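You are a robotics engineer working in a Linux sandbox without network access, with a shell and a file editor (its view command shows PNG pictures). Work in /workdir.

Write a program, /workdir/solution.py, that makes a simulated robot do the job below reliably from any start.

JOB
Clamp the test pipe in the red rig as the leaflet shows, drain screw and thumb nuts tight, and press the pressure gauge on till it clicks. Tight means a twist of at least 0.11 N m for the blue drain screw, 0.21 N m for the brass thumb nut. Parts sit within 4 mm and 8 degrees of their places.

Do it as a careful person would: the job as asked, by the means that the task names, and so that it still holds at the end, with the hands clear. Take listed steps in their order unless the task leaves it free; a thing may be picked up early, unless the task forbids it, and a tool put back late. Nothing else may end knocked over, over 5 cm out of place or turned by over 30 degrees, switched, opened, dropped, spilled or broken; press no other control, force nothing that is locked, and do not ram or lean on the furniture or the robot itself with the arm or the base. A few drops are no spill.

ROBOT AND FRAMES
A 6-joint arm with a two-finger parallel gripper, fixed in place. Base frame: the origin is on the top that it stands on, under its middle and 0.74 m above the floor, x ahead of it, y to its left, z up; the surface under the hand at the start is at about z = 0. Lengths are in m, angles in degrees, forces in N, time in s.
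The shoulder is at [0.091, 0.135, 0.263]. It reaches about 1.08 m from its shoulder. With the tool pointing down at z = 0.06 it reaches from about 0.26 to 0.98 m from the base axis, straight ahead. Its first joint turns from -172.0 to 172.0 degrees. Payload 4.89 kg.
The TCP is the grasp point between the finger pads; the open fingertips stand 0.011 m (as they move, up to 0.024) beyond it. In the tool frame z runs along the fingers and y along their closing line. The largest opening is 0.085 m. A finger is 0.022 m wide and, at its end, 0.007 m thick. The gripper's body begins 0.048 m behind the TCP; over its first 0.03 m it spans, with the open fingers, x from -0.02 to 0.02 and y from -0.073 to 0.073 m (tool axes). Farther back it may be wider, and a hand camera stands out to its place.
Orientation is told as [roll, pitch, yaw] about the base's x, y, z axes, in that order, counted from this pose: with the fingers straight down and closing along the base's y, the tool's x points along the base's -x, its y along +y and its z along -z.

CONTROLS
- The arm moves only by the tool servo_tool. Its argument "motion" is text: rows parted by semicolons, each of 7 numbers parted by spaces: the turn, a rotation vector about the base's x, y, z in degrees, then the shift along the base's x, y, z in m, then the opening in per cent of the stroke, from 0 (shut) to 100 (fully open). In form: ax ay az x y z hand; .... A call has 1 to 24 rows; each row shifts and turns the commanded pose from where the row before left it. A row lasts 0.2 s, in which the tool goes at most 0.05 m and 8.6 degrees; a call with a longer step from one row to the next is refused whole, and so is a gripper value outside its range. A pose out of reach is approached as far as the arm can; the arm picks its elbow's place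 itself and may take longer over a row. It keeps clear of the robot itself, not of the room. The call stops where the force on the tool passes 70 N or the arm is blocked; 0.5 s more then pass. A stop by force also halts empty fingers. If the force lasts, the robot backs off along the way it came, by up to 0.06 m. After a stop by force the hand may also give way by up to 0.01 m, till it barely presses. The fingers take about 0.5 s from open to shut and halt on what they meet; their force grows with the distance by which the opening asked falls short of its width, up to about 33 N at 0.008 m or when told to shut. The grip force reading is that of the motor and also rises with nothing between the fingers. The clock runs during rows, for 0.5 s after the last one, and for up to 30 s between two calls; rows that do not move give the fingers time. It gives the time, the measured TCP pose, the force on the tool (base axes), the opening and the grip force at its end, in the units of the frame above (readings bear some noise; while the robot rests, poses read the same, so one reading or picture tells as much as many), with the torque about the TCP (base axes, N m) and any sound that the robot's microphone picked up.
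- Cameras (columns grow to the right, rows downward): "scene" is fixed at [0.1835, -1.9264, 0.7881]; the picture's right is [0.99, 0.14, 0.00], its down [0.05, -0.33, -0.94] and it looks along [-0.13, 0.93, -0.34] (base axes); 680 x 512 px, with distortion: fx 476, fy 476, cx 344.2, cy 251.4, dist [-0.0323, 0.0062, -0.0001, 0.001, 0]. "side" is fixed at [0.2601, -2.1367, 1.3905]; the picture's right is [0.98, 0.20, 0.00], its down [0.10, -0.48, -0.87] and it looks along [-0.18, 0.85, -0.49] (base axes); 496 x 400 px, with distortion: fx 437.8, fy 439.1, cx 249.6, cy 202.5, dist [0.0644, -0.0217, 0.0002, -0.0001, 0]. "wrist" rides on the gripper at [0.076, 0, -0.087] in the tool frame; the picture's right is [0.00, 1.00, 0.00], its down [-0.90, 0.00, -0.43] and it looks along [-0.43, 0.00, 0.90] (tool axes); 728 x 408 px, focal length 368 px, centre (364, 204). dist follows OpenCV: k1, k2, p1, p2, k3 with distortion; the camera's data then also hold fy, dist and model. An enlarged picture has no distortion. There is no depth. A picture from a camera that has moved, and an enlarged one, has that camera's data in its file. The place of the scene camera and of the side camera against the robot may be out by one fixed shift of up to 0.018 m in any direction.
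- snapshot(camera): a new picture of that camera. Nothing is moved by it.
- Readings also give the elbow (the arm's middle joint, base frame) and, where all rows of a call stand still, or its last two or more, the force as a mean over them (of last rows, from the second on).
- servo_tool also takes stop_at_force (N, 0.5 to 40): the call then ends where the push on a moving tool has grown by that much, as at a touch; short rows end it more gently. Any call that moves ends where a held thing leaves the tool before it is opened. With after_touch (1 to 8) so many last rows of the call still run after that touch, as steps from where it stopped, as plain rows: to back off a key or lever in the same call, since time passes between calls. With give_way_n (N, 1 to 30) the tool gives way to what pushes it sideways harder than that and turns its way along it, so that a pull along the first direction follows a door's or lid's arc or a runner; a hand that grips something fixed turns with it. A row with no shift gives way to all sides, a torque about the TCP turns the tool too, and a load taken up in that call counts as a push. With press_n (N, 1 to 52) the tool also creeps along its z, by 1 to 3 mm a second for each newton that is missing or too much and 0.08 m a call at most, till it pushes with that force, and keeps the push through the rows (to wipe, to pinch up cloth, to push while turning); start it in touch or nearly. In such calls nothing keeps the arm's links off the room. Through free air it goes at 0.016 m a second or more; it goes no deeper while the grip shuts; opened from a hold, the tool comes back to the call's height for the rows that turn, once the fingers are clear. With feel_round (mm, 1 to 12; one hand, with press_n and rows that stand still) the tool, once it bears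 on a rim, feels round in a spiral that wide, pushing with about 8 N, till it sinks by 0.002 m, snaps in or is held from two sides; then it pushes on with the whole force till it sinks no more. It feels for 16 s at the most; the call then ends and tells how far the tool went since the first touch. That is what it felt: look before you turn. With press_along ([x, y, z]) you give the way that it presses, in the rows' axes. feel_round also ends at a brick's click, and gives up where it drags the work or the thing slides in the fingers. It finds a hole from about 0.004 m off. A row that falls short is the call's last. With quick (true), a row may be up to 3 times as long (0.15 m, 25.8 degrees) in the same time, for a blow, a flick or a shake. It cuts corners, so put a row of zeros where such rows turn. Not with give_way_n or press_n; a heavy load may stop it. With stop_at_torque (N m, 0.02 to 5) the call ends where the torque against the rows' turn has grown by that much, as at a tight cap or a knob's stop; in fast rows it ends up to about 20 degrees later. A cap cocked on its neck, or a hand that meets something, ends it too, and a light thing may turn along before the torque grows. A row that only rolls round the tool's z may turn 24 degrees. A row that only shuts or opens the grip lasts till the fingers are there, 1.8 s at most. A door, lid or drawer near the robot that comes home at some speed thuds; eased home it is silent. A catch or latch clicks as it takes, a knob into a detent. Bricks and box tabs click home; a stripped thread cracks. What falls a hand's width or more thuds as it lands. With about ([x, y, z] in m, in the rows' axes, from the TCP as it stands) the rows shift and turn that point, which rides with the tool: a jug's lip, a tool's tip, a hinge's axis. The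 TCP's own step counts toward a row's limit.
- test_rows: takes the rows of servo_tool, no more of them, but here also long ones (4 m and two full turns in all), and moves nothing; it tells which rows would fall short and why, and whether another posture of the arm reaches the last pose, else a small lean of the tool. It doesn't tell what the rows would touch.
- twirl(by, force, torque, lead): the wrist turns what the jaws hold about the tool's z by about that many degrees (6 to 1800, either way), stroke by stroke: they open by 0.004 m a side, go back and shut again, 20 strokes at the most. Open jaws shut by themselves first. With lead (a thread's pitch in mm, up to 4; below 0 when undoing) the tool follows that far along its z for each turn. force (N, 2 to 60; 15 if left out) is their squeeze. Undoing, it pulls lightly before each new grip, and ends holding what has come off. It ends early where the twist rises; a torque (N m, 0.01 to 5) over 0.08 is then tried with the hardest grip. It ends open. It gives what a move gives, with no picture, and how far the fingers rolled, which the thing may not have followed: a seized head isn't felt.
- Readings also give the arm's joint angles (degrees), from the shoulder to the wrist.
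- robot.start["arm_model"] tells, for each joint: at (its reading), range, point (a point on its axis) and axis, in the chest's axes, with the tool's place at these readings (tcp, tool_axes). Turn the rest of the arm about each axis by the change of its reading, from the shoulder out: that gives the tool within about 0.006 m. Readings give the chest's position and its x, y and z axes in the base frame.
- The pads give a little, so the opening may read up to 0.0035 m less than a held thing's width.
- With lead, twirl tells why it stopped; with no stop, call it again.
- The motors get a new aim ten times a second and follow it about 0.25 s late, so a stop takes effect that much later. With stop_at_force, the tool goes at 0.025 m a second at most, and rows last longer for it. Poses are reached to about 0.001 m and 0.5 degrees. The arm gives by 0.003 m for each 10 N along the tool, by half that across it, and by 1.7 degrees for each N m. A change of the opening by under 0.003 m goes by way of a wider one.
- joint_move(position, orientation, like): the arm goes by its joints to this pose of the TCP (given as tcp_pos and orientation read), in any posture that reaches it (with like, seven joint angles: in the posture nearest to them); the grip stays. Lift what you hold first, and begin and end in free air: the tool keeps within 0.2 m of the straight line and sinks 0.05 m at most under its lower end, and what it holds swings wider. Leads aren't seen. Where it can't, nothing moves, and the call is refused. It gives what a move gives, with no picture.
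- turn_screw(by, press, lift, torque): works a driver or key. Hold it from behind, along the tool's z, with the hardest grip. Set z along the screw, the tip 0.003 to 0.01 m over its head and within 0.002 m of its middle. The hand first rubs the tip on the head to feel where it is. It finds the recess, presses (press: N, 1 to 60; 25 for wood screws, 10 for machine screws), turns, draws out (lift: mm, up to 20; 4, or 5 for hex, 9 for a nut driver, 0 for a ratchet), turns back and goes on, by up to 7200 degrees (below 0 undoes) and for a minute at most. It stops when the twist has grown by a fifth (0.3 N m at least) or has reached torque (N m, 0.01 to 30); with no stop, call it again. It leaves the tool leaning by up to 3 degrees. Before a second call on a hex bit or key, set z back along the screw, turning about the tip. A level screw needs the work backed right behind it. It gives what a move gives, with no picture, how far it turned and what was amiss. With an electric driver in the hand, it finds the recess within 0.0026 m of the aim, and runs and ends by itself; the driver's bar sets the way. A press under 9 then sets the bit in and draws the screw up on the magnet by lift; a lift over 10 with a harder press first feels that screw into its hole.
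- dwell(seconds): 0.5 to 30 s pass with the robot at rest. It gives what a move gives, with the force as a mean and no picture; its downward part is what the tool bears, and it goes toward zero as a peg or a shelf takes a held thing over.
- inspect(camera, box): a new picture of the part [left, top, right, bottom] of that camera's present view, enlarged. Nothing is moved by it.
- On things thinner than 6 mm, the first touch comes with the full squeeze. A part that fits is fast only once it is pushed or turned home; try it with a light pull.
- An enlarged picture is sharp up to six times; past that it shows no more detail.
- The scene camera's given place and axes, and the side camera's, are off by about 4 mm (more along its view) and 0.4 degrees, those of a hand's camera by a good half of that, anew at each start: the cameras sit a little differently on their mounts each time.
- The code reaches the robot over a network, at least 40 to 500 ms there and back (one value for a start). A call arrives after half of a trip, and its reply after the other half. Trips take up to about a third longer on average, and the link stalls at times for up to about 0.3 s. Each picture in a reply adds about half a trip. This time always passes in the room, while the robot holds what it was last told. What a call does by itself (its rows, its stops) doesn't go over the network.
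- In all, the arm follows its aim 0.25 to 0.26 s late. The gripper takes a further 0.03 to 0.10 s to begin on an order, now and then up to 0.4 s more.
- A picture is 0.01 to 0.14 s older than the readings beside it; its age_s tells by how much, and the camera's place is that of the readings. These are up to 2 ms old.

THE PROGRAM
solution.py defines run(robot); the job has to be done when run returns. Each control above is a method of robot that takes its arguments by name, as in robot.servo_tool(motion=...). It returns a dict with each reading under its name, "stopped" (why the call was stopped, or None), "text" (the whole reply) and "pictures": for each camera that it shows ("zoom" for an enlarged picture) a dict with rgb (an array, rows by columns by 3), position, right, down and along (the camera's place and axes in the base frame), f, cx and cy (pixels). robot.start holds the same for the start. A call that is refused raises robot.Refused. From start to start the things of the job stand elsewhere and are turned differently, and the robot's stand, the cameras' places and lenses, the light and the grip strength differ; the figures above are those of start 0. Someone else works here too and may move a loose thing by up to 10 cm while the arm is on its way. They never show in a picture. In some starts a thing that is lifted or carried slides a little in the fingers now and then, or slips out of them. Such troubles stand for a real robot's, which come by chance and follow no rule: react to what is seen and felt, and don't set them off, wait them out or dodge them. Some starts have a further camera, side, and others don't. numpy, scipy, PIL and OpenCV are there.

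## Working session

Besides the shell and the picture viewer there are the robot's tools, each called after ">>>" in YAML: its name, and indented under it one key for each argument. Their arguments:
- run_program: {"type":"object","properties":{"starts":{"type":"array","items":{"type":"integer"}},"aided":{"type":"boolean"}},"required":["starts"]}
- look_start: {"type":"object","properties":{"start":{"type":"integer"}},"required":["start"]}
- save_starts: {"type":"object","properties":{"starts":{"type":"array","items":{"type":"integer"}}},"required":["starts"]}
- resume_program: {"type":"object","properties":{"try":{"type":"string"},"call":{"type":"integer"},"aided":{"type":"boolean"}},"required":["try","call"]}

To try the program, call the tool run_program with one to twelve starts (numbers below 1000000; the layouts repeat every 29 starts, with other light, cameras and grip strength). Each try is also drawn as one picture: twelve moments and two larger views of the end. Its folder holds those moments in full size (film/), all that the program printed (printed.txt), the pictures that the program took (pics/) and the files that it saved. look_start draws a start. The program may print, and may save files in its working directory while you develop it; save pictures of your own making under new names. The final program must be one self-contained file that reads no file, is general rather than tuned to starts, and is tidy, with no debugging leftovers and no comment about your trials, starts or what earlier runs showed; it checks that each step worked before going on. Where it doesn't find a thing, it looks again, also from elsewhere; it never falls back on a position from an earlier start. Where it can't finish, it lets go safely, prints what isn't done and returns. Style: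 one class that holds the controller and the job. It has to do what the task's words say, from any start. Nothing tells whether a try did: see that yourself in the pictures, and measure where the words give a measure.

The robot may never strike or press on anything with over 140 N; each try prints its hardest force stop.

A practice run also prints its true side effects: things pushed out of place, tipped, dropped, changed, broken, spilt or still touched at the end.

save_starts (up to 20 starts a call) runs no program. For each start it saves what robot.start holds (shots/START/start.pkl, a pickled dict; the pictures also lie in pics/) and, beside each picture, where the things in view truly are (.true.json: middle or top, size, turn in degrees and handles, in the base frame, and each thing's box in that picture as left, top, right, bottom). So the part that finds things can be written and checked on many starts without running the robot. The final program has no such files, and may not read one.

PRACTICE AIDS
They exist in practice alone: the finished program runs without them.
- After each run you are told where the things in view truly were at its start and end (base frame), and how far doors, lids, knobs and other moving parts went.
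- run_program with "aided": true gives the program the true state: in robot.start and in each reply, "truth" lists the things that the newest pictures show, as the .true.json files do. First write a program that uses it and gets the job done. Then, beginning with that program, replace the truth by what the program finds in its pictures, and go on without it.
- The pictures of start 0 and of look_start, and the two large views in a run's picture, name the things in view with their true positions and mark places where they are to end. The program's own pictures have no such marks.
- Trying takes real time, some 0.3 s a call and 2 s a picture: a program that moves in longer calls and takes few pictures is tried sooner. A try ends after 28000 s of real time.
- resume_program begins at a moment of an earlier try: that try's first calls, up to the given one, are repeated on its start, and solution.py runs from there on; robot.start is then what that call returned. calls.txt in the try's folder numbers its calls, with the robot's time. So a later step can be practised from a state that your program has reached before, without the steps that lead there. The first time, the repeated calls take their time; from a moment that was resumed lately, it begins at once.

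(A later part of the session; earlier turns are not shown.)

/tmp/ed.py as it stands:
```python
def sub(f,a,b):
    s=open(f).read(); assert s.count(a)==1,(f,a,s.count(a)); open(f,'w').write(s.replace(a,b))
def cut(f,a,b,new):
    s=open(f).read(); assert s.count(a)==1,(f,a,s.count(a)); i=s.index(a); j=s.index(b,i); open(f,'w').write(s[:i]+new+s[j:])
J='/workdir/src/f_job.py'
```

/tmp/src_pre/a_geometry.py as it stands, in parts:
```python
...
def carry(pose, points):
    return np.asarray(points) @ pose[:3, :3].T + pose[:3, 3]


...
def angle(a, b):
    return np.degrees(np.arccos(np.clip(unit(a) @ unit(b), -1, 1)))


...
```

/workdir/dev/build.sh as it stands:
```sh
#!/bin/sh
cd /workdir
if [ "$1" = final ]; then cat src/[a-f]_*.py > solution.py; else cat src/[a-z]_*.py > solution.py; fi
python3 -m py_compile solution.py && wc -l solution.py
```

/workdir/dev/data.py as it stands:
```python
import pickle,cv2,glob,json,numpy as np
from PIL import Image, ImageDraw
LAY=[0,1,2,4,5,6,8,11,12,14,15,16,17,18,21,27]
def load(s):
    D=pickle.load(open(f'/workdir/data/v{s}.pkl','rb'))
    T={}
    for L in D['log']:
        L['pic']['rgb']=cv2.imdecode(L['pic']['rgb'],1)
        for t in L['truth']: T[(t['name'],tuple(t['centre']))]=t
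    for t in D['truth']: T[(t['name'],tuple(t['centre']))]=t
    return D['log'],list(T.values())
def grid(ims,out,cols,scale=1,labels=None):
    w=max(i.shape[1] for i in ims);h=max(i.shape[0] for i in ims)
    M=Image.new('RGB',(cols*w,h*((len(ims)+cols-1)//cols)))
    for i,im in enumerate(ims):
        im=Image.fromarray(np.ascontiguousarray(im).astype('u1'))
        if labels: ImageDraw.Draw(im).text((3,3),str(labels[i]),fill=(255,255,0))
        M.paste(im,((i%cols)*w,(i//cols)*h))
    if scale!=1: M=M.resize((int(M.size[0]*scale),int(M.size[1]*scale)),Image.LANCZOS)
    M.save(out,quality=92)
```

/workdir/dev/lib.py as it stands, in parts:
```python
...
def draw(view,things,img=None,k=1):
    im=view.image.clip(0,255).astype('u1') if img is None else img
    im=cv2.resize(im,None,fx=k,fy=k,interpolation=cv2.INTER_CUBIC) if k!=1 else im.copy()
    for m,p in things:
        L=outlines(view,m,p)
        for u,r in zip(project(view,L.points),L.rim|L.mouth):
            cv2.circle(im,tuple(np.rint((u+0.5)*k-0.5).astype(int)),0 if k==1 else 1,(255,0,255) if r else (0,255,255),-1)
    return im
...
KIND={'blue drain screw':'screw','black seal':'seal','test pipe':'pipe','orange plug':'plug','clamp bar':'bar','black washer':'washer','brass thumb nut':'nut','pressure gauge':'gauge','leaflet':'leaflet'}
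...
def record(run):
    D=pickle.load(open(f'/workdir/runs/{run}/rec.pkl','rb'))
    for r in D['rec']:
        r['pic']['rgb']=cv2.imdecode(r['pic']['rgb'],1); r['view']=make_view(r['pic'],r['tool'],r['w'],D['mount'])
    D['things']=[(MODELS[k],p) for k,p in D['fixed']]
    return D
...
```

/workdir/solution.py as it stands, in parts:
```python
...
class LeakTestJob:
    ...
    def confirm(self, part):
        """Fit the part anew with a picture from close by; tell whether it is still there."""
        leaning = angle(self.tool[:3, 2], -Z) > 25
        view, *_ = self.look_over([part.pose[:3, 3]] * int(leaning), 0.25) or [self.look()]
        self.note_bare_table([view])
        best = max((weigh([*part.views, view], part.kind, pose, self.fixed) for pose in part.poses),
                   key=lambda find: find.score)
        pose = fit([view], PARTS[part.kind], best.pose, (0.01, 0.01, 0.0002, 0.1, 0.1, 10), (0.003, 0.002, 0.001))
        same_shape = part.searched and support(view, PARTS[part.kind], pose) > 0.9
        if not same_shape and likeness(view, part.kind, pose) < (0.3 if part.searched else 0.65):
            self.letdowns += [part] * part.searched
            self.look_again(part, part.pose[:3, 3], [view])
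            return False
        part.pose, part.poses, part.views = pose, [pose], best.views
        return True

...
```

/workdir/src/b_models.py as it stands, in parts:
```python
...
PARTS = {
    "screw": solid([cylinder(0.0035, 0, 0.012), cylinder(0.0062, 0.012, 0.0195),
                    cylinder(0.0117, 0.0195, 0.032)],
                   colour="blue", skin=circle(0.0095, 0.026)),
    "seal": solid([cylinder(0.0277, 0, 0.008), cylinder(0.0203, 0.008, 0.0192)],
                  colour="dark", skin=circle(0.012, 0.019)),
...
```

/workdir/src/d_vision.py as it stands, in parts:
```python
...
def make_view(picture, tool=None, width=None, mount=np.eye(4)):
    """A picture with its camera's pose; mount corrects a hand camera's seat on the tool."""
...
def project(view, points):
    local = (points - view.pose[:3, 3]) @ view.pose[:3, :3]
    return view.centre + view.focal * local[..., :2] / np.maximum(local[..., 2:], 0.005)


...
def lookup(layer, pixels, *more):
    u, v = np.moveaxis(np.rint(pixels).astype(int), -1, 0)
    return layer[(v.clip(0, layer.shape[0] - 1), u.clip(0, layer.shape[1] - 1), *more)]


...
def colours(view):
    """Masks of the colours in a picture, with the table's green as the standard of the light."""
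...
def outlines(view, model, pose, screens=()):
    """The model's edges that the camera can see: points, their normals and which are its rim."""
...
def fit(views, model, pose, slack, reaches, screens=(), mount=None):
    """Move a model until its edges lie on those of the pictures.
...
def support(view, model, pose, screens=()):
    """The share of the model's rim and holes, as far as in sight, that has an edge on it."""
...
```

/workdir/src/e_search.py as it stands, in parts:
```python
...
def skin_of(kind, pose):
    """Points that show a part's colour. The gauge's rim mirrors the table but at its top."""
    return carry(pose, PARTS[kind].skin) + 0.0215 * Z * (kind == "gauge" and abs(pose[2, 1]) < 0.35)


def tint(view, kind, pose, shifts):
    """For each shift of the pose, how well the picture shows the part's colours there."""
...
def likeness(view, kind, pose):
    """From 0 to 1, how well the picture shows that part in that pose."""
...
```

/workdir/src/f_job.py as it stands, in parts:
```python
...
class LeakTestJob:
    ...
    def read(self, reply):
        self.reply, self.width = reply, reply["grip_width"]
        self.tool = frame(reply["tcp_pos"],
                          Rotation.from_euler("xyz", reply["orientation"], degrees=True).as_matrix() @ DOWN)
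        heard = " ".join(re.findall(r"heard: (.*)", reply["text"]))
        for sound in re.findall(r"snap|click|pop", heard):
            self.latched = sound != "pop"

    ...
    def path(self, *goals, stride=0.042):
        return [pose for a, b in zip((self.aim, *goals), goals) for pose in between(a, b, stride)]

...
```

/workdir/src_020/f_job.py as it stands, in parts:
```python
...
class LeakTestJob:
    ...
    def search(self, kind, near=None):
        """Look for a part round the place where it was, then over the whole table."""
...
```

```bash
cd /workdir; sed -n 730,900p runs/037_start26/log.txt | grep -v -E "^    #[0-9]+ (t|test)" | cut -c1-260 | head -50; cat dev/lib.py | head -40
```

```text
..grip {kind=gauge pose=(542.7 -594.7 -0.0)y-167 t0.0 score=0.691 faced=True} {pose=(0.0 0.0 63.6)y180 t180.0 width=0.024 cost=0.002}
..=> grip True  cpu67
..lift
..=> lift True  cpu67
DROP gauge (481.2 -576.3 253.3)y13 t180.0
.!! fit_part RuntimeError('the gauge has left the fingers')
fit_part {kind=gauge}
.regain {kind=gauge}
.=> regain False  cpu68
.fetch gauge [1] 0
..look_round gauge (481.0 -575.9 190.6)
    #488 look 48 look_at
    #491 look 49 look_at
..=> look_round None {kind=gauge pose=(504.8 -532.3 10.5)y132 t90.0 score=0.349 faced=False}[90, 105, 80] TRUE [('(533.0 -507.0 15.0)', 129.0, 91)] cpu97
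..approach {kind=gauge pose=(504.8 -532.3 10.5)y132 t90.0 score=0.349 faced=False} [1] 0 [0]
..=> approach {pose=(0.0 15.2 57.4)y90 t120.0 width=0.050 cost=38.870} aside cpu97
..confirm {kind=gauge pose=(504.8 -532.3 10.5)y132 t90.0 score=0.349 faced=False}
    #496 look 50 look_at
..=> confirm True {kind=gauge pose=(503.0 -531.5 13.1)y130 t90.6 score=0.349 faced=False} TRUE [('(533.0 -507.0 15.0)', 129.0, 91)] cpu98
..approach {kind=gauge pose=(503.0 -531.5 13.1)y130 t90.6 score=0.349 faced=False} [1] 0 [0]
..=> approach {pose=(0.0 14.6 57.6)y90 t119.4 width=0.050 cost=38.603} aside cpu98
..grip {kind=gauge pose=(503.0 -531.5 13.1)y130 t90.6 score=0.349 faced=False} {pose=(0.0 14.6 57.6)y90 t119.4 width=0.050 cost=38.603}
..=> grip True  cpu98
..lift
..=> lift True  cpu98
..set_aside
...measure_hold
    #506 look 51 measure_hold
...=> measure_hold None in tool (42.0 -0.2 43.9) tilt -60.9 was (42.3 0.0 44.1) base (260.0 -690.5 95.6)y20 t0.2 TRUE [('(259.0 -688.0 95.5)', 24.0, 0)] cpu99
...let_go
..face_gauge {kind=gauge pose=(260.0 -690.0 0.0)y20 t0.0 score=1 faced=False}
    #515 look 52 look_at
    #519 look 53 look_at
..=> face_gauge None {kind=gauge pose=(260.0 -690.0 0.0)y20 t0.0 score=1 faced=True} cpu100
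..approach {kind=gauge pose=(260.0 -690.0 0.0)y20 t0.0 score=1 faced=True} [1] 0 [0]
..=> approach {pose=(0.0 0.0 63.6)y-0 t180.0 width=0.024 cost=0.200} direct cpu100
..confirm {kind=gauge pose=(260.0 -690.0 0.0)y20 t0.0 score=1 faced=True}
    #522 look 54 confirm
..=> confirm True {kind=gauge pose=(259.3 -687.8 0.0)y24 t0.0 score=1 faced=True} TRUE [('(260.0 -687.0 0.5)', 24.0, 0)] cpu100
..approach {kind=gauge pose=(259.3 -687.8 0.0)y24 t0.0 score=1 faced=True} [1] 0 [0]
..=> approach {pose=(0.0 0.0 63.6)y-0 t180.0 width=0.024 cost=0.011} direct cpu100
..grip {kind=gauge pose=(259.3 -687.8 0.0)y24 t0.0 score=1 faced=True} {pose=(0.0 0.0 63.6)y-0 t180.0 width=0.024 cost=0.011}
..=> grip True  cpu100
..lift
..=> lift True  cpu101
DROP gauge (343.1 -601.8 253.7)y24 t179.9
.!! fit_part RuntimeError('the gauge has left the fingers')
fit_part {kind=gauge}
.regain {kind=gauge}
.=> regain False  cpu101
import sys,glob,time; sys.path.insert(0,'/workdir/dev')
from data import *
for f in sorted(glob.glob('/workdir/src/[a-f]_*.py')): exec(compile(open(f).read(),f,'exec'))
np.set_printoptions(precision=4,suppress=True,linewidth=170)
def draw(view,things,img=None,k=1):
    im=view.image.clip(0,255).astype('u1') if img is None else img
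    im=cv2.resize(im,None,fx=k,fy=k,interpolation=cv2.INTER_CUBIC) if k!=1 else im.copy()
    for m,p in things:
        L=outlines(view,m,p)
        for u,r in zip(project(view,L.points),L.rim|L.mouth):
            cv2.circle(im,tuple(np.rint((u+0.5)*k-0.5).astype(int)),0 if k==1 else 1,(255,0,255) if r else (0,255,255),-1)
    return im
def views_of(log,mount=np.eye(4)): return [make_view(L['pic'],frame(L['p'],L['R']),L['w'],mount) for L in log]
KIND={'blue drain screw':'screw','black seal':'seal','test pipe':'pipe','orange plug':'plug','clamp bar':'bar','black washer':'washer','brass thumb nut':'nut','pressure gauge':'gauge','leaflet':'leaflet'}
def true_pose(t):
    return frame((*t['centre'][:2],t['centre'][2]-t['size'][2]/2 if t['foot_top_z'][0]>0.001 or t['tilt']>1 else 0),turn(Z,t['yaw']))
def yaw_of(p): return np.degrees(np.arctan2(p[1,0],p[0,0]))
MODELS=dict(PARTS,rig=RIG,leaflet=LEAFLET)
def record(run):
    D=pickle.load(open(f'/workdir/runs/{run}/rec.pkl','rb'))
    for r in D['rec']:
        r['pic']['rgb']=cv2.imdecode(r['pic']['rgb'],1); r['view']=make_view(r['pic'],r['tool'],r['w'],D['mount'])
    D['things']=[(MODELS[k],p) for k,p in D['fixed']]
    return D
def job_at(D,i):
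    r=D['rec'][i]; job=LeakTestJob(SimpleNamespace(start=pickle.load(open('/workdir/shots/0/start.pkl','rb'))))
    job.tool=r['tool']; job.rig=D['rig']; job.mount=D['mount']; job.fixed=D['things'][:max(2,r['nfixed'])]
    job.loose=[SimpleNamespace(kind=k,pose=p,faced=True,score=1,views=[]) for k,p in r['loose']]
    job.note_bare_table([q['view'] for q in D['rec'][:i+1] if q['tag'] not in('measure_hold','sits','sight')]); return job
def mapimg(H,c,half=0.25):
    u,v=np.rint(cells(np.array(c))).astype(int); n=int(half/CELL)
    return cv2.applyColorMap((np.sqrt(H[max(0,v-n):v+n,max(0,u-n):u+n].clip(0,0.3)/0.3)*255).astype('u1'),cv2.COLORMAP_TURBO)[::-1,:,::-1]
```

```bash
cd /workdir; awk '/DROP gauge \(343/{f=1} f' runs/037_start26/log.txt | grep -v -E "^    #[0-9]+ (t|test)" | cut -c1-240 | head -32
```

```text
DROP gauge (343.1 -601.8 253.7)y24 t179.9
.!! fit_part RuntimeError('the gauge has left the fingers')
fit_part {kind=gauge}
.regain {kind=gauge}
.=> regain False  cpu101
.fetch gauge [1] 0
..look_round gauge (343.3 -601.5 189.9)
    #534 look 55 look_at
    #537 look 56 look_at
..=> look_round None {kind=gauge pose=(348.5 -519.2 134.0)y134 t3.8 score=0.284 faced=False}[4, 146] TRUE [('(544.0 -799.0 21.0)', -46.0, 73)] cpu126
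..face_gauge {kind=gauge pose=(348.5 -519.2 134.0)y134 t3.8 score=0.284 faced=False}
    #540 look 57 look_at
    #544 look 58 look_at
..=> face_gauge None {kind=gauge pose=(348.5 -519.2 134.0)y134 t3.8 score=0.284 faced=False} cpu127
..approach {kind=gauge pose=(348.5 -519.2 134.0)y134 t3.8 score=0.284 faced=False} [1] 0 [0]
..=> approach {pose=(0.0 0.0 63.6)y-0 t180.0 width=0.024 cost=0.091} aside cpu127
..confirm {kind=gauge pose=(348.5 -519.2 134.0)y134 t3.8 score=0.284 faced=False}
    #547 look 59 confirm
...look_round gauge (348.5 -519.2 134.0) [1]
    #550 look 60 look_at
    #553 look 61 look_at
...=> look_round None {kind=gauge pose=(508.3 -755.5 0.0)y132 t0.0 score=0.398 faced=False}[0] TRUE [('(544.0 -799.0 21.0)', -46.0, 73)] cpu162
..=> confirm False {kind=gauge pose=(348.5 -519.2 134.0)y134 t3.8 score=0.284 faced=False} TRUE [('(544.0 -799.0 21.0)', -46.0, 73)] cpu162
..face_gauge {kind=gauge pose=(508.3 -755.5 0.0)y132 t0.0 score=0.398 faced=False}
    #557 look 62 look_at
    #562 look 63 look_at
..=> face_gauge None {kind=gauge pose=(508.3 -755.5 0.0)y132 t0.0 score=0.398 faced=False} cpu163
..approach {kind=gauge pose=(508.3 -755.5 0.0)y132 t0.0 score=0.398 faced=False} [1] 0 [0]
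..=> approach {pose=(0.0 0.0 63.6)y180 t180.0 width=0.024 cost=0.136} aside cpu163
..confirm {kind=gauge pose=(508.3 -755.5 0.0)y132 t0.0 score=0.398 faced=False}
    #565 look 64 confirm
...look_round gauge (508.3 -755.5 0.0) [1]
```

```bash
cd /workdir; awk '/#565 look 64/{f=1} f' runs/037_start26/log.txt | grep -v -E "^    #[0-9]+ (t|test)" | cut -c1-240 | head -36
```

```text
    #565 look 64 confirm
...look_round gauge (508.3 -755.5 0.0) [1]
    #568 look 65 look_at
    #571 look 66 look_at
...=> look_round None {kind=gauge pose=(568.6 -825.8 10.9)y133 t74.0 score=0.386 faced=False}[74, 101, 124, 0] TRUE [('(544.0 -799.0 21.0)', -46.0, 73)] cpu178
..=> confirm False {kind=gauge pose=(508.3 -755.5 0.0)y132 t0.0 score=0.398 faced=False} TRUE [('(544.0 -799.0 21.0)', -46.0, 73)] cpu178
..approach {kind=gauge pose=(568.6 -825.8 10.9)y133 t74.0 score=0.386 faced=False} [1] 0 [0]
..=> approach {pose=(-9.8 0.0 58.6)y-0 t126.0 width=0.024 cost=9.053} aside cpu178
..confirm {kind=gauge pose=(568.6 -825.8 10.9)y133 t74.0 score=0.386 faced=False}
    #574 look 67 confirm
...look_round gauge (568.6 -825.8 10.9) [1]
    #578 look 68 look_at
    #581 look 69 look_at
...=> look_round None {kind=gauge pose=(568.4 -825.2 10.9)y134 t74.0 score=0.385 faced=False}[74, 101, 124, 145] TRUE [('(544.0 -799.0 21.0)', -46.0, 73)] cpu191
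..=> confirm False {kind=gauge pose=(568.6 -825.8 10.9)y133 t74.0 score=0.386 faced=False} TRUE [('(544.0 -799.0 21.0)', -46.0, 73)] cpu191
..approach {kind=gauge pose=(568.4 -825.2 10.9)y134 t74.0 score=0.385 faced=False} [1] 0 [0]
..=> approach {pose=(-9.8 0.0 58.6)y-0 t126.0 width=0.024 cost=9.151} aside cpu191
..confirm {kind=gauge pose=(568.4 -825.2 10.9)y134 t74.0 score=0.385 faced=False}
    #584 look 70 confirm
...look_round gauge (568.4 -825.2 10.9) [1]
    #588 look 71 look_at
    #591 look 72 look_at
...=> look_round None  TRUE [('(544.0 -799.0 21.0)', -46.0, 73)] cpu200
..=> confirm False {kind=gauge pose=(568.4 -825.2 10.9)y134 t74.0 score=0.385 faced=False} TRUE [('(544.0 -799.0 21.0)', -46.0, 73)] cpu200
..look_round gauge (343.3 -601.5 189.9)
    #594 look 73 look_at
    #597 look 74 look_at
..=> look_round None {kind=gauge pose=(364.8 -536.8 130.4)y134 t3.2 score=0.256 faced=False}[3] TRUE [('(544.0 -799.0 21.0)', -46.0, 73)] cpu224
..face_gauge {kind=gauge pose=(364.8 -536.8 130.4)y134 t3.2 score=0.256 faced=False}
    #600 look 75 look_at
    #604 look 76 look_at
..=> face_gauge None {kind=gauge pose=(364.8 -536.8 130.4)y134 t3.2 score=0.256 faced=False} cpu224
..approach {kind=gauge pose=(364.8 -536.8 130.4)y134 t3.2 score=0.256 faced=False} [1] 0 [0]
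..=> approach {pose=(0.0 0.0 63.6)y-0 t180.0 width=0.024 cost=0.086} aside cpu225
..confirm {kind=gauge pose=(364.8 -536.8 130.4)y134 t3.2 score=0.256 faced=False}
    #607 look 77 confirm
```

```bash
cd /workdir; export OMP_NUM_THREADS=1 OPENBLAS_NUM_THREADS=1; cat > /tmp/c26.py <<'E'
exec(open('/workdir/dev/lib.py').read())
D=record('037_start26'); R=D['rec']
ims=[]
for i in (65,66,67,70):
    v=R[i]['view']; pose=[p for k,p in R[67]['loose'] if k=='gauge'][0]
    p=fit([v],PARTS['gauge'],pose,(0.01,0.01,0.0002,0.1,0.1,10),(0.003,0.002,0.001))
    L=outlines(v,PARTS['gauge'],p)
    sk=skin_of('gauge',p); m=colours(v)
    print(i,'sup %.2f'%support(v,PARTS['gauge'],p),'tint %.2f'%tint(v,'gauge',p,np.zeros((1,3)))[0],'like %.2f'%likeness(v,'gauge',p),'share',L.share, lookup(m['steel'],project(v,sk)), lookup(v.image,project(v,sk)).mean(0))
    c=project(v,carry(p,[[0,0,0.04]]))[0].astype(int); im=draw(v,[(PARTS['gauge'],p)],k=3)
    x0,y0=np.clip(c[0]*3-250,0,im.shape[1]-500),np.clip(c[1]*3-250,0,im.shape[0]-500)
    ims.append(im[y0:y0+500,x0:x0+500])
cv2.imwrite('/workdir/view/c26.png',np.vstack([np.hstack(ims[:2]),np.hstack(ims[2:])])[:,:,::-1])
E
python3 /tmp/c26.py
```

```text
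65 sup 0.64 tint 1.00 like 0.60 share 1.0 [ True  True  True  True  True  True  True  True] [179.2241 170.2818 162.0254]
66 sup 0.53 tint 0.67 like 0.35 share 1.0 [ True  True  True  True  True  True  True  True] [198.4694 191.6061 184.6199]
67 sup 0.73 tint 0.17 like 0.12 share 1.0 [ True  True  True  True  True  True  True  True] [190.8588 186.796  181.069 ]
70 sup 0.71 tint 0.00 like 0.00 share 1.0 [ True  True  True  True  True  True  True  True] [181.0331 175.3086 171.5553]
```

View /workdir/view/c26.png

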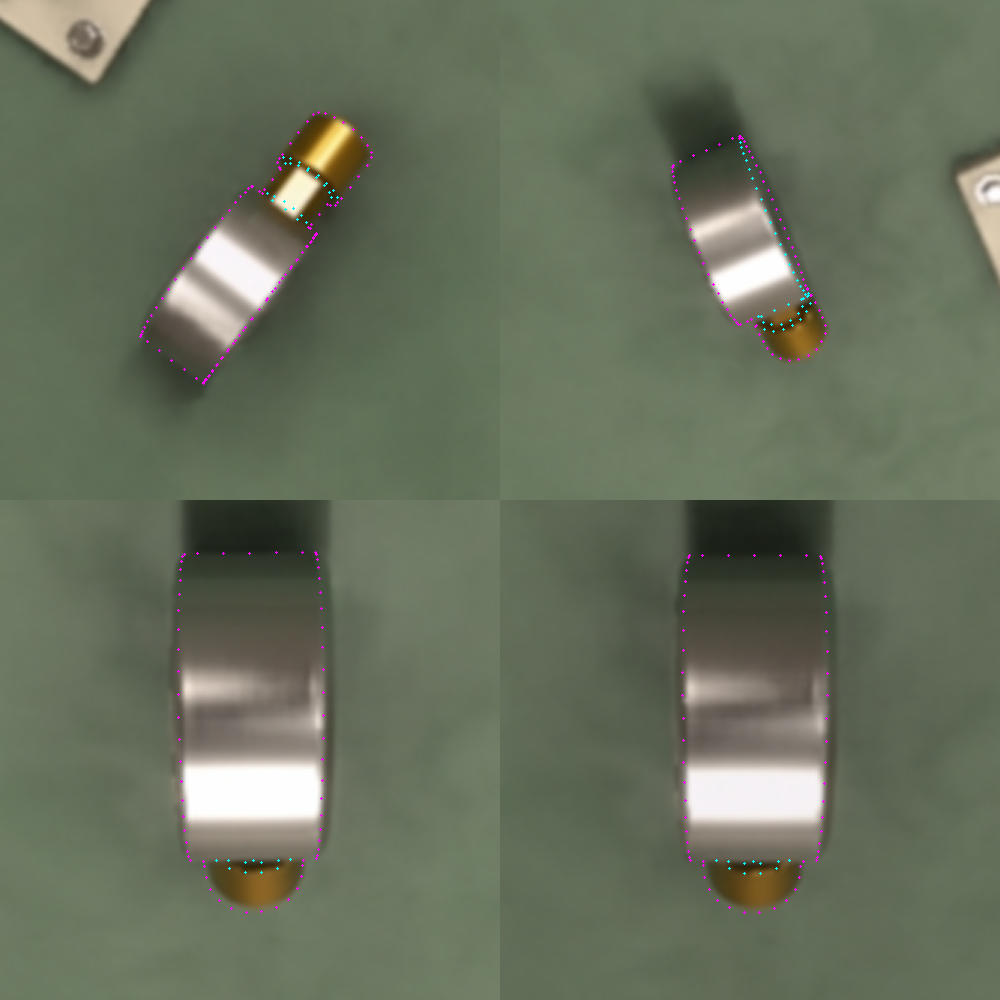

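```bash
cd /workdir; export OMP_NUM_THREADS=1 OPENBLAS_NUM_THREADS=1; nproc; cat > /tmp/cf.py <<'E'
exec(open('/workdir/dev/lib.py').read())
import re,os,multiprocessing as mp
def one(run):
    out=[]
    try: D=pickle.load(open(f'/workdir/runs/{run}/rec.pkl','rb'))
    except Exception: return out
    L=open(f'/workdir/runs/{run}/log.txt').read().split('\n')
    for n,l in enumerate(L):
        m=re.match(r'\.*confirm \{kind=(\w+) pose=\((\S+) (\S+) (\S+)\)y(\S+) t(\S+) score=(\S+)',l)
        if not m: continue
        kind=m[1]; p=np.array([float(m[k]) for k in (2,3,4)])/1e3
        if float(m[6])<20 and p[2]<0.005 and float(m[7])>0.5: continue
        i=next((int(re.search(r'look (\d+)',q)[1]) for q in L[n+1:n+12] if re.search(r'#\d+ look \d+',q)),None)
        if i is None: continue
        r=D['rec'][i]; c=[q for k,q in r['loose'] if k==kind and np.linalg.norm(q[:3,3]-p)<0.001]
        if not c or not r['truth']: continue
        pic=dict(r['pic'],rgb=cv2.imdecode(r['pic']['rgb'],1)); v=make_view(pic,r['tool'],r['w'],D['mount'])
        M=PARTS[kind]; q=fit([v],M,c[0],(0.01,0.01,0.0002,0.1,0.1,10),(0.003,0.002,0.001))
        P=carry(q,M.corners); mid=(P.min(0)+P.max(0))/2
        T=[(np.linalg.norm(mid-t['centre']),t['tilt']) for t in r['truth'] if KIND.get(t['name'])==kind]
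        d,tt=min(T) if T else (1,0)
        own=lookup(colours(v)[M.colour],project(v,skin_of(kind,q))).mean()
        out.append((run,kind,i,round(d*1e3),round(angle(q[:3,2],Z)),tt,round(support(v,M,q),2),round(own,2),round(likeness(v,kind,q),2)))
    return out
runs=sorted(r for r in os.listdir('/workdir/runs') if r[:3] in ('035','036','037','033','031') and os.path.exists(f'/workdir/runs/{r}/rec.pkl'))
with mp.Pool(4) as P: O=sum(P.map(one,runs),[])
print(len(O))
for o in sorted(O,key=lambda o:-o[6]):
    if o[8]<0.3 and o[6]>0.4: print(*o)
E
time python3 /tmp/cf.py
```

```text
1
91
037_start26 gauge 67 4 74 73 0.73 1.0 0.12
037_start26 gauge 70 4 74 73 0.73 1.0 0.0
036_start11 gauge 62 4 85 77 0.56 0.88 0.22
real	0m4.766s
user	0m7.284s
sys	0m0.815s
```

```bash
cd /workdir; python3 - <<'E'
exec(open('/tmp/ed.py').read())
sub(J,"support(view, PARTS[part.kind], pose) > 0.9\n","support(view, PARTS[part.kind], pose) > 0.55\n")
E
dev/build.sh final
python3 - <<'E'
import ast,re,collections
s=open('/workdir/solution.py').read(); t=ast.parse(s)
uses=collections.Counter(re.findall(r'[A-Za-z_]\w*',s))
names=set()
for n in ast.walk(t):
    if isinstance(n,(ast.FunctionDef,ast.ClassDef)): names.add(n.name)
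    if isinstance(n,ast.Name) and isinstance(n.ctx,ast.Store): names.add(n.id)
    if isinstance(n,ast.alias): names.add(n.asname or n.name)
    if isinstance(n,ast.Attribute) and isinstance(n.ctx,ast.Store): names.add(n.attr)
print('used once:',[n for n in names if uses[n]<2])
for f in ast.walk(t):
    if isinstance(f,ast.FunctionDef):
        st={n.id for n in ast.walk(f) if isinstance(n,ast.Name) and isinstance(n.ctx,ast.Store)}|{a.arg for a in f.args.args}
        ld={n.id for n in ast.walk(f) if isinstance(n,ast.Name) and isinstance(n.ctx,ast.Load)}
        if st-ld-{'_'}: print(f.name,st-ld-{'_'})
print(max(map(len,s.split('\n'))), re.findall(r'open\(|pickle|truth|start \d|trial',s))
E
grep -n -B3 -A1 "^# ----" solution.py | grep -v "^[0-9]*-$" | head -40
```

```text
1606 solution.py
used once: ['__init__']
120 []
16-X, Y, Z = np.eye(3)
19:# ---------------------------------------------------------------- poses and solids
--
142-    return hit
145:# ---------------------------------------------------------------- the things of the job
146-# The rig's origin is on the table under its ring; x runs through the studs, -y is its front.
--
225-PITCH, FREE_TURNS = 0.00125, 3.6
228:# ---------------------------------------------------------------- the robot's shape
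--
390-                                      may_fit=upright(pose) and first and lean < 25 and abs(offset) < 0.03)
393:# ---------------------------------------------------------------- the map of heights
--
417-            tops = ((corners @ normals.T).max(axis=0) - MAP[under] @ normals.T) / normals[:, 2]
418-            heights[under] = np.maximum(heights[under], tops.min(axis=1))
419-    return heights
420:# ---------------------------------------------------------------- pictures
--
824-    return marks[np.hypot(u, v) < 0.018].mean() / np.median(face)
827:# ---------------------------------------------------------------- the job
```

```bash
cd /workdir; printf '\n\n' | cat - src/d_vision.py > /tmp/d.py && mv /tmp/d.py src/d_vision.py; dev/build.sh final; sed -n 417,424p solution.py; rm -rf src_038; cp -r src src_038; md5sum solution.py
```

```text
1608 solution.py
            tops = ((corners @ normals.T).max(axis=0) - MAP[under] @ normals.T) / normals[:, 2]
            heights[under] = np.maximum(heights[under], tops.min(axis=1))
    return heights


# ---------------------------------------------------------------- pictures

TABLE_GREEN = np.array([95.5, 116.0, 98.0])
79f5bd4a818b71174edd756c0b6240d4  solution.py
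```

>>> run_program:
  starts: [117,118,119,120,121,122,123,124,125,126]

```text
start 117: the program ran to its end; ended at 915 s after 424 calls; force stops 0; side effects: none; picture: runs/038_start117/film.png
truly, at the start (base frame, m): black seal middle [0.505, -0.531, 0.01], turned 86.0 degrees; test pipe middle [0.203, -0.365, 0.04], turned 78.0 degrees; orange plug middle [0.114, -0.306, 0.026], turned 93.0 degrees; clamp bar middle [0.551, -0.414, 0.012], turned 152.0 degrees; black washer middle [0.627, -0.576, 0.004], turned -73.0 degrees; black washer middle [0.443, -0.264, 0.004], turned -41.0 degrees; blue drain screw middle [0.296, -0.371, 0.017], turned 80.0 degrees; brass thumb nut middle [0.268, -0.575, 0.008], turned -20.0 degrees; brass thumb nut middle [0.286, -0.728, 0.008], turned -127.0 degrees; pressure gauge middle [0.411, -0.371, 0.043], turned -120.0 degrees; leaflet middle [0.595, -0.218, 0.133], turned -44.0 degrees
truly, at the end (base frame, m): black seal middle [0.361, -0.446, 0.026], turned -100.0 degrees; test pipe middle [0.361, -0.446, 0.064], turned 109.0 degrees; orange plug middle [0.361, -0.446, 0.118], turned 97.0 degrees; clamp bar middle [0.36, -0.446, 0.117], turned 135.0 degrees; black washer middle [0.401, -0.487, 0.128], turned -85.0 degrees; black washer middle [0.319, -0.405, 0.127], turned -157.0 degrees; blue drain screw middle [0.311, -0.495, 0.036], turned -13.0 degrees; brass thumb nut middle [0.32, -0.404, 0.139], turned -149.0 degrees; brass thumb nut middle [0.402, -0.486, 0.14], turned 58.0 degrees; pressure gauge middle [0.361, -0.446, 0.168], turned -45.0 degrees; leaflet middle [0.595, -0.218, 0.133], turned -44.0 degrees
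screw: tight at 0.17 N m
nut: tight at 0.26 and 0.30 N m
The pipe is clamped and the gauge is on.

start 118: the program ran to its end; ended at 919 s after 433 calls; force stops 0; side effects: none; picture: runs/038_start118/film.png
truly, at the start (base frame, m): black seal middle [0.196, -0.476, 0.01], turned 8.0 degrees; test pipe middle [0.24, -0.285, 0.04], turned -25.0 degrees; orange plug middle [0.354, -0.19, 0.026], turned 101.0 degrees; clamp bar middle [0.482, -0.386, 0.015], turned -53.0 degrees; black washer middle [0.42, -0.584, 0.004], turned 112.0 degrees; black washer middle [0.257, -0.384, 0.004], turned -147.0 degrees; blue drain screw middle [0.311, -0.307, 0.017], turned 20.0 degrees; brass thumb nut middle [0.564, -0.428, 0.008], turned 117.0 degrees; brass thumb nut middle [0.383, -0.278, 0.008], turned -24.0 degrees; pressure gauge middle [0.294, -0.538, 0.039], turned -156.0 degrees; leaflet middle [0.602, -0.198, 0.133], turned -50.0 degrees
truly, at the end (base frame, m): black seal middle [0.397, -0.41, 0.026], turned -136.0 degrees; test pipe middle [0.397, -0.411, 0.064], turned 8.0 degrees; orange plug middle [0.397, -0.41, 0.118], turned 92.0 degrees; clamp bar middle [0.395, -0.411, 0.118], turned -45.0 degrees; black washer middle [0.355, -0.369, 0.128], turned 99.0 degrees; black washer middle [0.437, -0.45, 0.128], turned -162.0 degrees; blue drain screw middle [0.347, -0.46, 0.036], turned -80.0 degrees; brass thumb nut middle [0.437, -0.451, 0.14], turned 39.0 degrees; brass thumb nut middle [0.355, -0.369, 0.14], turned 46.0 degrees; pressure gauge middle [0.396, -0.41, 0.169], turned -45.0 degrees; leaflet middle [0.602, -0.198, 0.133], turned -50.0 degrees
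screw: tight at 0.17 N m
nut: tight at 0.26 and 0.30 N m
The pipe is clamped and the gauge is on.

start 119: the program ran to its end; ended at 815 s after 368 calls; force stops 0; side effects: none; picture: runs/038_start119/film.png
truly, at the start (base frame, m): black seal middle [0.432, -0.194, 0.01], turned -109.0 degrees; test pipe middle [0.337, -0.229, 0.04], turned -156.0 degrees; orange plug middle [0.297, -0.398, 0.026], turned -106.0 degrees; clamp bar middle [0.431, -0.45, 0.006], turned 174.0 degrees; black washer middle [0.741, -0.209, 0.004], turned -132.0 degrees; black washer middle [0.799, -0.33, 0.004], turned -102.0 degrees; blue drain screw middle [0.215, -0.269, 0.017], turned 125.0 degrees; brass thumb nut middle [0.63, -0.232, 0.008], turned -2.0 degrees; brass thumb nut middle [0.855, -0.214, 0.008], turned 29.0 degrees; pressure gauge middle [0.729, -0.367, 0.039], turned -171.0 degrees
truly, at the end (base frame, m): black seal middle [0.52, -0.31, 0.026], turned -172.0 degrees; test pipe middle [0.52, -0.31, 0.064], turned -115.0 degrees; orange plug middle [0.52, -0.31, 0.118], turned -97.0 degrees; clamp bar middle [0.521, -0.309, 0.118], turned 180.0 degrees; black washer middle [0.462, -0.31, 0.128], turned 159.0 degrees; black washer middle [0.578, -0.309, 0.128], turned 169.0 degrees; blue drain screw middle [0.52, -0.38, 0.036], turned 26.0 degrees; brass thumb nut middle [0.578, -0.31, 0.14], turned -72.0 degrees; brass thumb nut middle [0.462, -0.31, 0.14], turned 82.0 degrees; pressure gauge middle [0.52, -0.31, 0.169], turned 0.0 degrees; leaflet middle [0.501, -0.014, 0.133], turned 3.0 degrees
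screw: tight at 0.18 N m
nut: tight at 0.27 and 0.31 N m
The pipe is clamped and the gauge is on.

start 120: the program ran to its end; ended at 836 s after 439 calls; force stops 0; side effects: none; picture: runs/038_start120/film.png
truly, at the start (base frame, m): black seal middle [0.36, -0.279, 0.01], turned 19.0 degrees; test pipe middle [0.57, -0.08, 0.04], turned 41.0 degrees; orange plug middle [0.436, -0.188, 0.026], turned 136.0 degrees; clamp bar middle [0.779, -0.361, 0.011], turned 44.0 degrees; black washer middle [0.698, -0.311, 0.004], turned 19.0 degrees; blue drain screw middle [0.411, -0.083, 0.023], turned 114.0 degrees; brass thumb nut middle [0.714, -0.475, 0.008], turned -176.0 degrees; brass thumb nut middle [0.806, -0.583, 0.008], turned 101.0 degrees; pressure gauge middle [0.444, -0.511, 0.039], turned 59.0 degrees
truly, at the end (base frame, m): black seal middle [0.573, -0.305, 0.026], turned -89.0 degrees; test pipe middle [0.573, -0.305, 0.064], turned -24.0 degrees; orange plug middle [0.572, -0.305, 0.118], turned 143.0 degrees; clamp bar middle [0.572, -0.304, 0.117], turned -45.0 degrees; black washer middle [0.531, -0.263, 0.127], turned 67.0 degrees; blue drain screw middle [0.523, -0.353, 0.036], turned 13.0 degrees; brass thumb nut middle [0.532, -0.263, 0.139], turned 99.0 degrees; brass thumb nut middle [0.614, -0.345, 0.14], turned -169.0 degrees; pressure gauge middle [0.572, -0.305, 0.168], turned -45.0 degrees; leaflet middle [0.798, -0.079, 0.133], turned -45.0 degrees
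screw: tight at 0.19 N m
nut: tight at 0.30 and 0.30 N m
The pipe is clamped and the gauge is on.

start 121: the program ran to its end; ended at 732 s after 400 calls; force stops 0; side effects: none; picture: runs/038_start121/film.png
truly, at the start (base frame, m): black seal middle [0.392, -0.396, 0.01], turned 49.0 degrees; test pipe middle [0.291, -0.439, 0.04], turned 174.0 degrees; orange plug middle [0.185, -0.579, 0.026], turned -112.0 degrees; clamp bar middle [0.457, -0.712, 0.006], turned 27.0 degrees; black washer middle [0.516, -0.594, 0.004], turned -62.0 degrees; black washer middle [0.471, -0.385, 0.004], turned -90.0 degrees; blue drain screw middle [0.302, -0.352, 0.017], turned 93.0 degrees; brass thumb nut middle [0.566, -0.775, 0.008], turned 177.0 degrees; brass thumb nut middle [0.636, -0.554, 0.008], turned 54.0 degrees; pressure gauge middle [0.711, -0.8, 0.039], turned 27.0 degrees; leaflet middle [0.608, -0.332, 0.133], turned -44.0 degrees
truly, at the end (base frame, m): black seal middle [0.396, -0.552, 0.026], turned -27.0 degrees; test pipe middle [0.396, -0.552, 0.064], turned -173.0 degrees; orange plug middle [0.396, -0.552, 0.118], turned -98.0 degrees; clamp bar middle [0.395, -0.551, 0.117], turned 135.0 degrees; black washer middle [0.354, -0.511, 0.127], turned -95.0 degrees; black washer middle [0.436, -0.593, 0.127], turned 162.0 degrees; blue drain screw middle [0.346, -0.601, 0.036], turned 39.0 degrees; brass thumb nut middle [0.355, -0.511, 0.139], turned 42.0 degrees; brass thumb nut middle [0.437, -0.593, 0.139], turned 149.0 degrees; pressure gauge middle [0.396, -0.552, 0.168], turned -45.0 degrees; leaflet middle [0.608, -0.332, 0.133], turned -44.0 degrees
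screw: tight at 0.42 N m
nut: tight at 0.32 and 0.42 N m
The pipe is clamped and the gauge is on.

start 122: the program ran to its end; ended at 735 s after 357 calls; force stops 0; side effects: none; picture: runs/038_start122/film.png
truly, at the start (base frame, m): black seal middle [0.471, -0.647, 0.01], turned 4.0 degrees; test pipe middle [0.407, -0.282, 0.04], turned -106.0 degrees; orange plug middle [0.21, -0.4, 0.026], turned 125.0 degrees; clamp bar middle [0.526, -0.431, 0.014], turned 33.0 degrees; black washer middle [0.581, -0.497, 0.004], turned -92.0 degrees; black washer middle [0.286, -0.648, 0.004], turned 128.0 degrees; blue drain screw middle [0.315, -0.165, 0.017], turned 154.0 degrees; brass thumb nut middle [0.543, -0.553, 0.008], turned 109.0 degrees; brass thumb nut middle [0.623, -0.539, 0.008], turned 90.0 degrees; pressure gauge middle [0.596, -0.835, 0.039], turned -45.0 degrees; leaflet middle [0.633, -0.258, 0.133], turned -46.0 degrees
truly, at the end (base frame, m): black seal middle [0.396, -0.481, 0.026], turned -169.0 degrees; test pipe middle [0.396, -0.481, 0.064], turned -94.0 degrees; orange plug middle [0.396, -0.481, 0.118], turned 148.0 degrees; clamp bar middle [0.396, -0.481, 0.118], turned -45.0 degrees; black washer middle [0.355, -0.44, 0.128], turned -127.0 degrees; black washer middle [0.437, -0.522, 0.128], turned 141.0 degrees; blue drain screw middle [0.347, -0.53, 0.036], turned 5.0 degrees; brass thumb nut middle [0.437, -0.522, 0.14], turned 16.0 degrees; brass thumb nut middle [0.355, -0.44, 0.14], turned 132.0 degrees; pressure gauge middle [0.396, -0.481, 0.169], turned -45.0 degrees; leaflet middle [0.633, -0.258, 0.133], turned -46.0 degrees
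screw: tight at 0.18 N m
nut: tight at 0.27 and 0.29 N m
The pipe is clamped and the gauge is on.

start 123: the program ran to its end; ended at 811 s after 415 calls; force stops 0; side effects: none; picture: runs/038_start123/film.png
truly, at the start (base frame, m): black seal middle [0.2, -0.47, 0.01], turned -4.0 degrees; test pipe middle [0.296, -0.598, 0.04], turned 5.0 degrees; orange plug middle [0.375, -0.309, 0.026], turned -44.0 degrees; clamp bar middle [0.343, -0.106, 0.006], turned -171.0 degrees; black washer middle [0.612, -0.506, 0.004], turned -44.0 degrees; black washer middle [0.368, -0.667, 0.004], turned -159.0 degrees; blue drain screw middle [0.296, -0.287, 0.017], turned -98.0 degrees; brass thumb nut middle [0.621, -0.589, 0.008], turned -12.0 degrees; brass thumb nut middle [0.498, -0.624, 0.008], turned -103.0 degrees; pressure gauge middle [0.46, -0.575, 0.039], turned -164.0 degrees; leaflet middle [0.626, -0.275, 0.133], turned -47.0 degrees
truly, at the end (base frame, m): black seal middle [0.396, -0.481, 0.026], turned -161.0 degrees; test pipe middle [0.395, -0.481, 0.064], turned 38.0 degrees; orange plug middle [0.395, -0.482, 0.118], turned -50.0 degrees; clamp bar middle [0.396, -0.481, 0.117], turned 134.0 degrees; black washer middle [0.436, -0.522, 0.127], turned -56.0 degrees; black washer middle [0.355, -0.44, 0.127], turned 173.0 degrees; blue drain screw middle [0.347, -0.53, 0.036], turned 172.0 degrees; brass thumb nut middle [0.355, -0.44, 0.139], turned -145.0 degrees; brass thumb nut middle [0.437, -0.522, 0.139], turned 27.0 degrees; pressure gauge middle [0.395, -0.482, 0.168], turned -44.0 degrees; leaflet middle [0.626, -0.275, 0.133], turned -47.0 degrees
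screw: tight at 0.19 N m
nut: tight at 0.27 and 0.28 N m
The pipe is clamped and the gauge is on.

start 124: the program ran to its end; ended at 737 s after 404 calls; force stops 0; side effects: none; picture: runs/038_start124/film.png
truly, at the start (base frame, m): black seal middle [0.34, 0.01, 0.01], turned -50.0 degrees; test pipe middle [0.166, 0.283, 0.04], turned -110.0 degrees; orange plug middle [0.572, 0.316, 0.026], turned 65.0 degrees; clamp bar middle [0.5, 0.509, 0.006], turned -175.0 degrees; black washer middle [0.4, 0.58, 0.004], turned 106.0 degrees; black washer middle [0.256, 0.412, 0.004], turned -33.0 degrees; blue drain screw middle [0.225, 0.241, 0.017], turned 12.0 degrees; brass thumb nut middle [0.676, 0.409, 0.008], turned -55.0 degrees; brass thumb nut middle [0.356, 0.531, 0.008], turned 24.0 degrees; pressure gauge middle [0.74, 0.587, 0.039], turned -14.0 degrees; leaflet middle [0.185, 0.551, 0.133], turned 45.0 degrees
truly, at the end (base frame, m): black seal middle [0.411, 0.326, 0.026], turned -166.0 degrees; test pipe middle [0.411, 0.326, 0.064], turned -89.0 degrees; orange plug middle [0.41, 0.325, 0.118], turned 60.0 degrees; clamp bar middle [0.411, 0.325, 0.117], turned -135.0 degrees; blue drain screw middle [0.46, 0.276, 0.036], turned -168.0 degrees; brass thumb nut middle [0.451, 0.366, 0.14], turned 180.0 degrees; brass thumb nut middle [0.369, 0.284, 0.139], turned 169.0 degrees; pressure gauge middle [0.41, 0.325, 0.168], turned 45.0 degrees; leaflet middle [0.185, 0.551, 0.133], turned 45.0 degrees
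screw: tight at 0.20 N m
nut: tight at 0.26 and 0.26 N m
The pipe is clamped and the gauge is on.

start 125: the program ran to its end; ended at 729 s after 396 calls; force stops 0; side effects: none; picture: runs/038_start125/film.png
truly, at the start (base frame, m): black seal middle [0.405, -0.154, 0.01], turned -23.0 degrees; test pipe middle [0.303, -0.27, 0.04], turned 140.0 degrees; orange plug middle [0.439, -0.302, 0.026], turned 141.0 degrees; clamp bar middle [0.65, -0.438, 0.006], turned 142.0 degrees; black washer middle [0.498, -0.346, 0.004], turned -66.0 degrees; black washer middle [0.662, -0.359, 0.004], turned 159.0 degrees; blue drain screw middle [0.392, 0.062, 0.017], turned -5.0 degrees; brass thumb nut middle [0.79, -0.251, 0.008], turned 9.0 degrees; brass thumb nut middle [0.864, -0.377, 0.008], turned 31.0 degrees; pressure gauge middle [0.612, -0.496, 0.039], turned -15.0 degrees
truly, at the end (base frame, m): black seal middle [0.573, -0.234, 0.026], turned -138.0 degrees; test pipe middle [0.573, -0.234, 0.064], turned 140.0 degrees; orange plug middle [0.573, -0.233, 0.118], turned 156.0 degrees; clamp bar middle [0.572, -0.233, 0.117], turned 134.0 degrees; blue drain screw middle [0.523, -0.283, 0.036], turned -169.0 degrees; brass thumb nut middle [0.532, -0.192, 0.139], turned -29.0 degrees; brass thumb nut middle [0.614, -0.274, 0.139], turned -162.0 degrees; pressure gauge middle [0.573, -0.233, 0.168], turned -45.0 degrees; leaflet middle [0.726, 0.034, 0.133], turned -52.0 degrees
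screw: tight at 0.22 N m
nut: tight at 0.27 and 0.26 N m
The pipe is clamped and the gauge is on.

start 126: the program ran to its end; ended at 865 s after 381 calls; force stops 0; side effects: none; picture: runs/038_start126/film.png
truly, at the start (base frame, m): black seal middle [0.394, -0.237, 0.01], turned -68.0 degrees; test pipe middle [0.342, -0.056, 0.04], turned 41.0 degrees; orange plug middle [0.382, -0.127, 0.026], turned 140.0 degrees; clamp bar middle [0.473, -0.378, 0.006], turned 111.0 degrees; black washer middle [0.857, -0.507, 0.004], turned 111.0 degrees; black washer middle [0.495, -0.105, 0.004], turned 57.0 degrees; blue drain screw middle [0.561, -0.008, 0.017], turned -97.0 degrees; brass thumb nut middle [0.821, -0.251, 0.008], turned 71.0 degrees; brass thumb nut middle [0.865, -0.376, 0.008], turned -60.0 degrees; pressure gauge middle [0.738, -0.382, 0.039], turned -135.0 degrees
truly, at the end (base frame, m): black seal middle [0.573, -0.234, 0.026], turned -130.0 degrees; test pipe middle [0.572, -0.234, 0.064], turned 10.0 degrees; orange plug middle [0.573, -0.234, 0.118], turned 145.0 degrees; clamp bar middle [0.572, -0.234, 0.118], turned 135.0 degrees; black washer middle [0.613, -0.274, 0.128], turned 157.0 degrees; black washer middle [0.532, -0.193, 0.128], turned 52.0 degrees; blue drain screw middle [0.523, -0.283, 0.036], turned 123.0 degrees; brass thumb nut middle [0.532, -0.192, 0.14], turned 169.0 degrees; brass thumb nut middle [0.614, -0.274, 0.14], turned -88.0 degrees; pressure gauge middle [0.573, -0.234, 0.169], turned -45.0 degrees; leaflet middle [0.819, -0.016, 0.133], turned -45.0 degrees
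screw: tight at 0.18 N m
Trying again, as the washer has left the fingers.
nut: tight at 0.26 and 0.26 N m
The pipe is clamped and the gauge is on.
```

```bash
cd /workdir; md5sum solution.py; ls runs/038_start124 runs/038_start124/film; for s in 117 118 119 120 121 122 123 124 125 126; do echo "== $s"; cat runs/038_start$s/printed.txt; grep -c -i -E "crack|thud" runs/038_start$s/calls.txt; done; tail -5 runs/038_start121/calls.txt | cut -c1-300
```

```text
79f5bd4a818b71174edd756c0b6240d4  solution.py
runs/038_start124:
calls.txt
film
film.png
pics
printed.txt
solution.py

runs/038_start124/film:
00_0s.png
01_33s.png
02_74s.png
03_111s.png
04_140s.png
05_176s.png
06_223s.png
07_279s.png
08_352s.png
09_488s.png
10_609s.png
11_737s.png
== 117
screw: tight at 0.17 N m
nut: tight at 0.26 and 0.30 N m
The pipe is clamped and the gauge is on.
0
== 118
screw: tight at 0.17 N m
nut: tight at 0.26 and 0.30 N m
The pipe is clamped and the gauge is on.
0
== 119
screw: tight at 0.18 N m
nut: tight at 0.27 and 0.31 N m
The pipe is clamped and the gauge is on.
0
== 120
screw: tight at 0.19 N m
nut: tight at 0.30 and 0.30 N m
The pipe is clamped and the gauge is on.
0
== 121
screw: tight at 0.42 N m
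nut: tight at 0.32 and 0.42 N m
The pipe is clamped and the gauge is on.
0
== 122
screw: tight at 0.18 N m
nut: tight at 0.27 and 0.29 N m
The pipe is clamped and the gauge is on.
0
== 123
screw: tight at 0.19 N m
nut: tight at 0.27 and 0.28 N m
The pipe is clamped and the gauge is on.
0
== 124
screw: tight at 0.20 N m
nut: tight at 0.26 and 0.26 N m
The pipe is clamped and the gauge is on.
0
== 125
screw: tight at 0.22 N m
nut: tight at 0.27 and 0.26 N m
The pipe is clamped and the gauge is on.
0
== 126
screw: tight at 0.18 N m
Trying again, as the washer has left the fingers.
nut: tight at 0.26 and 0.26 N m
The pipe is clamped and the gauge is on.
0
396 728.4 s servo_tool
397 729.6 s servo_tool
398 729.7 s snapshot
399 730.5 s servo_tool
400 731.5 s servo_tool
```

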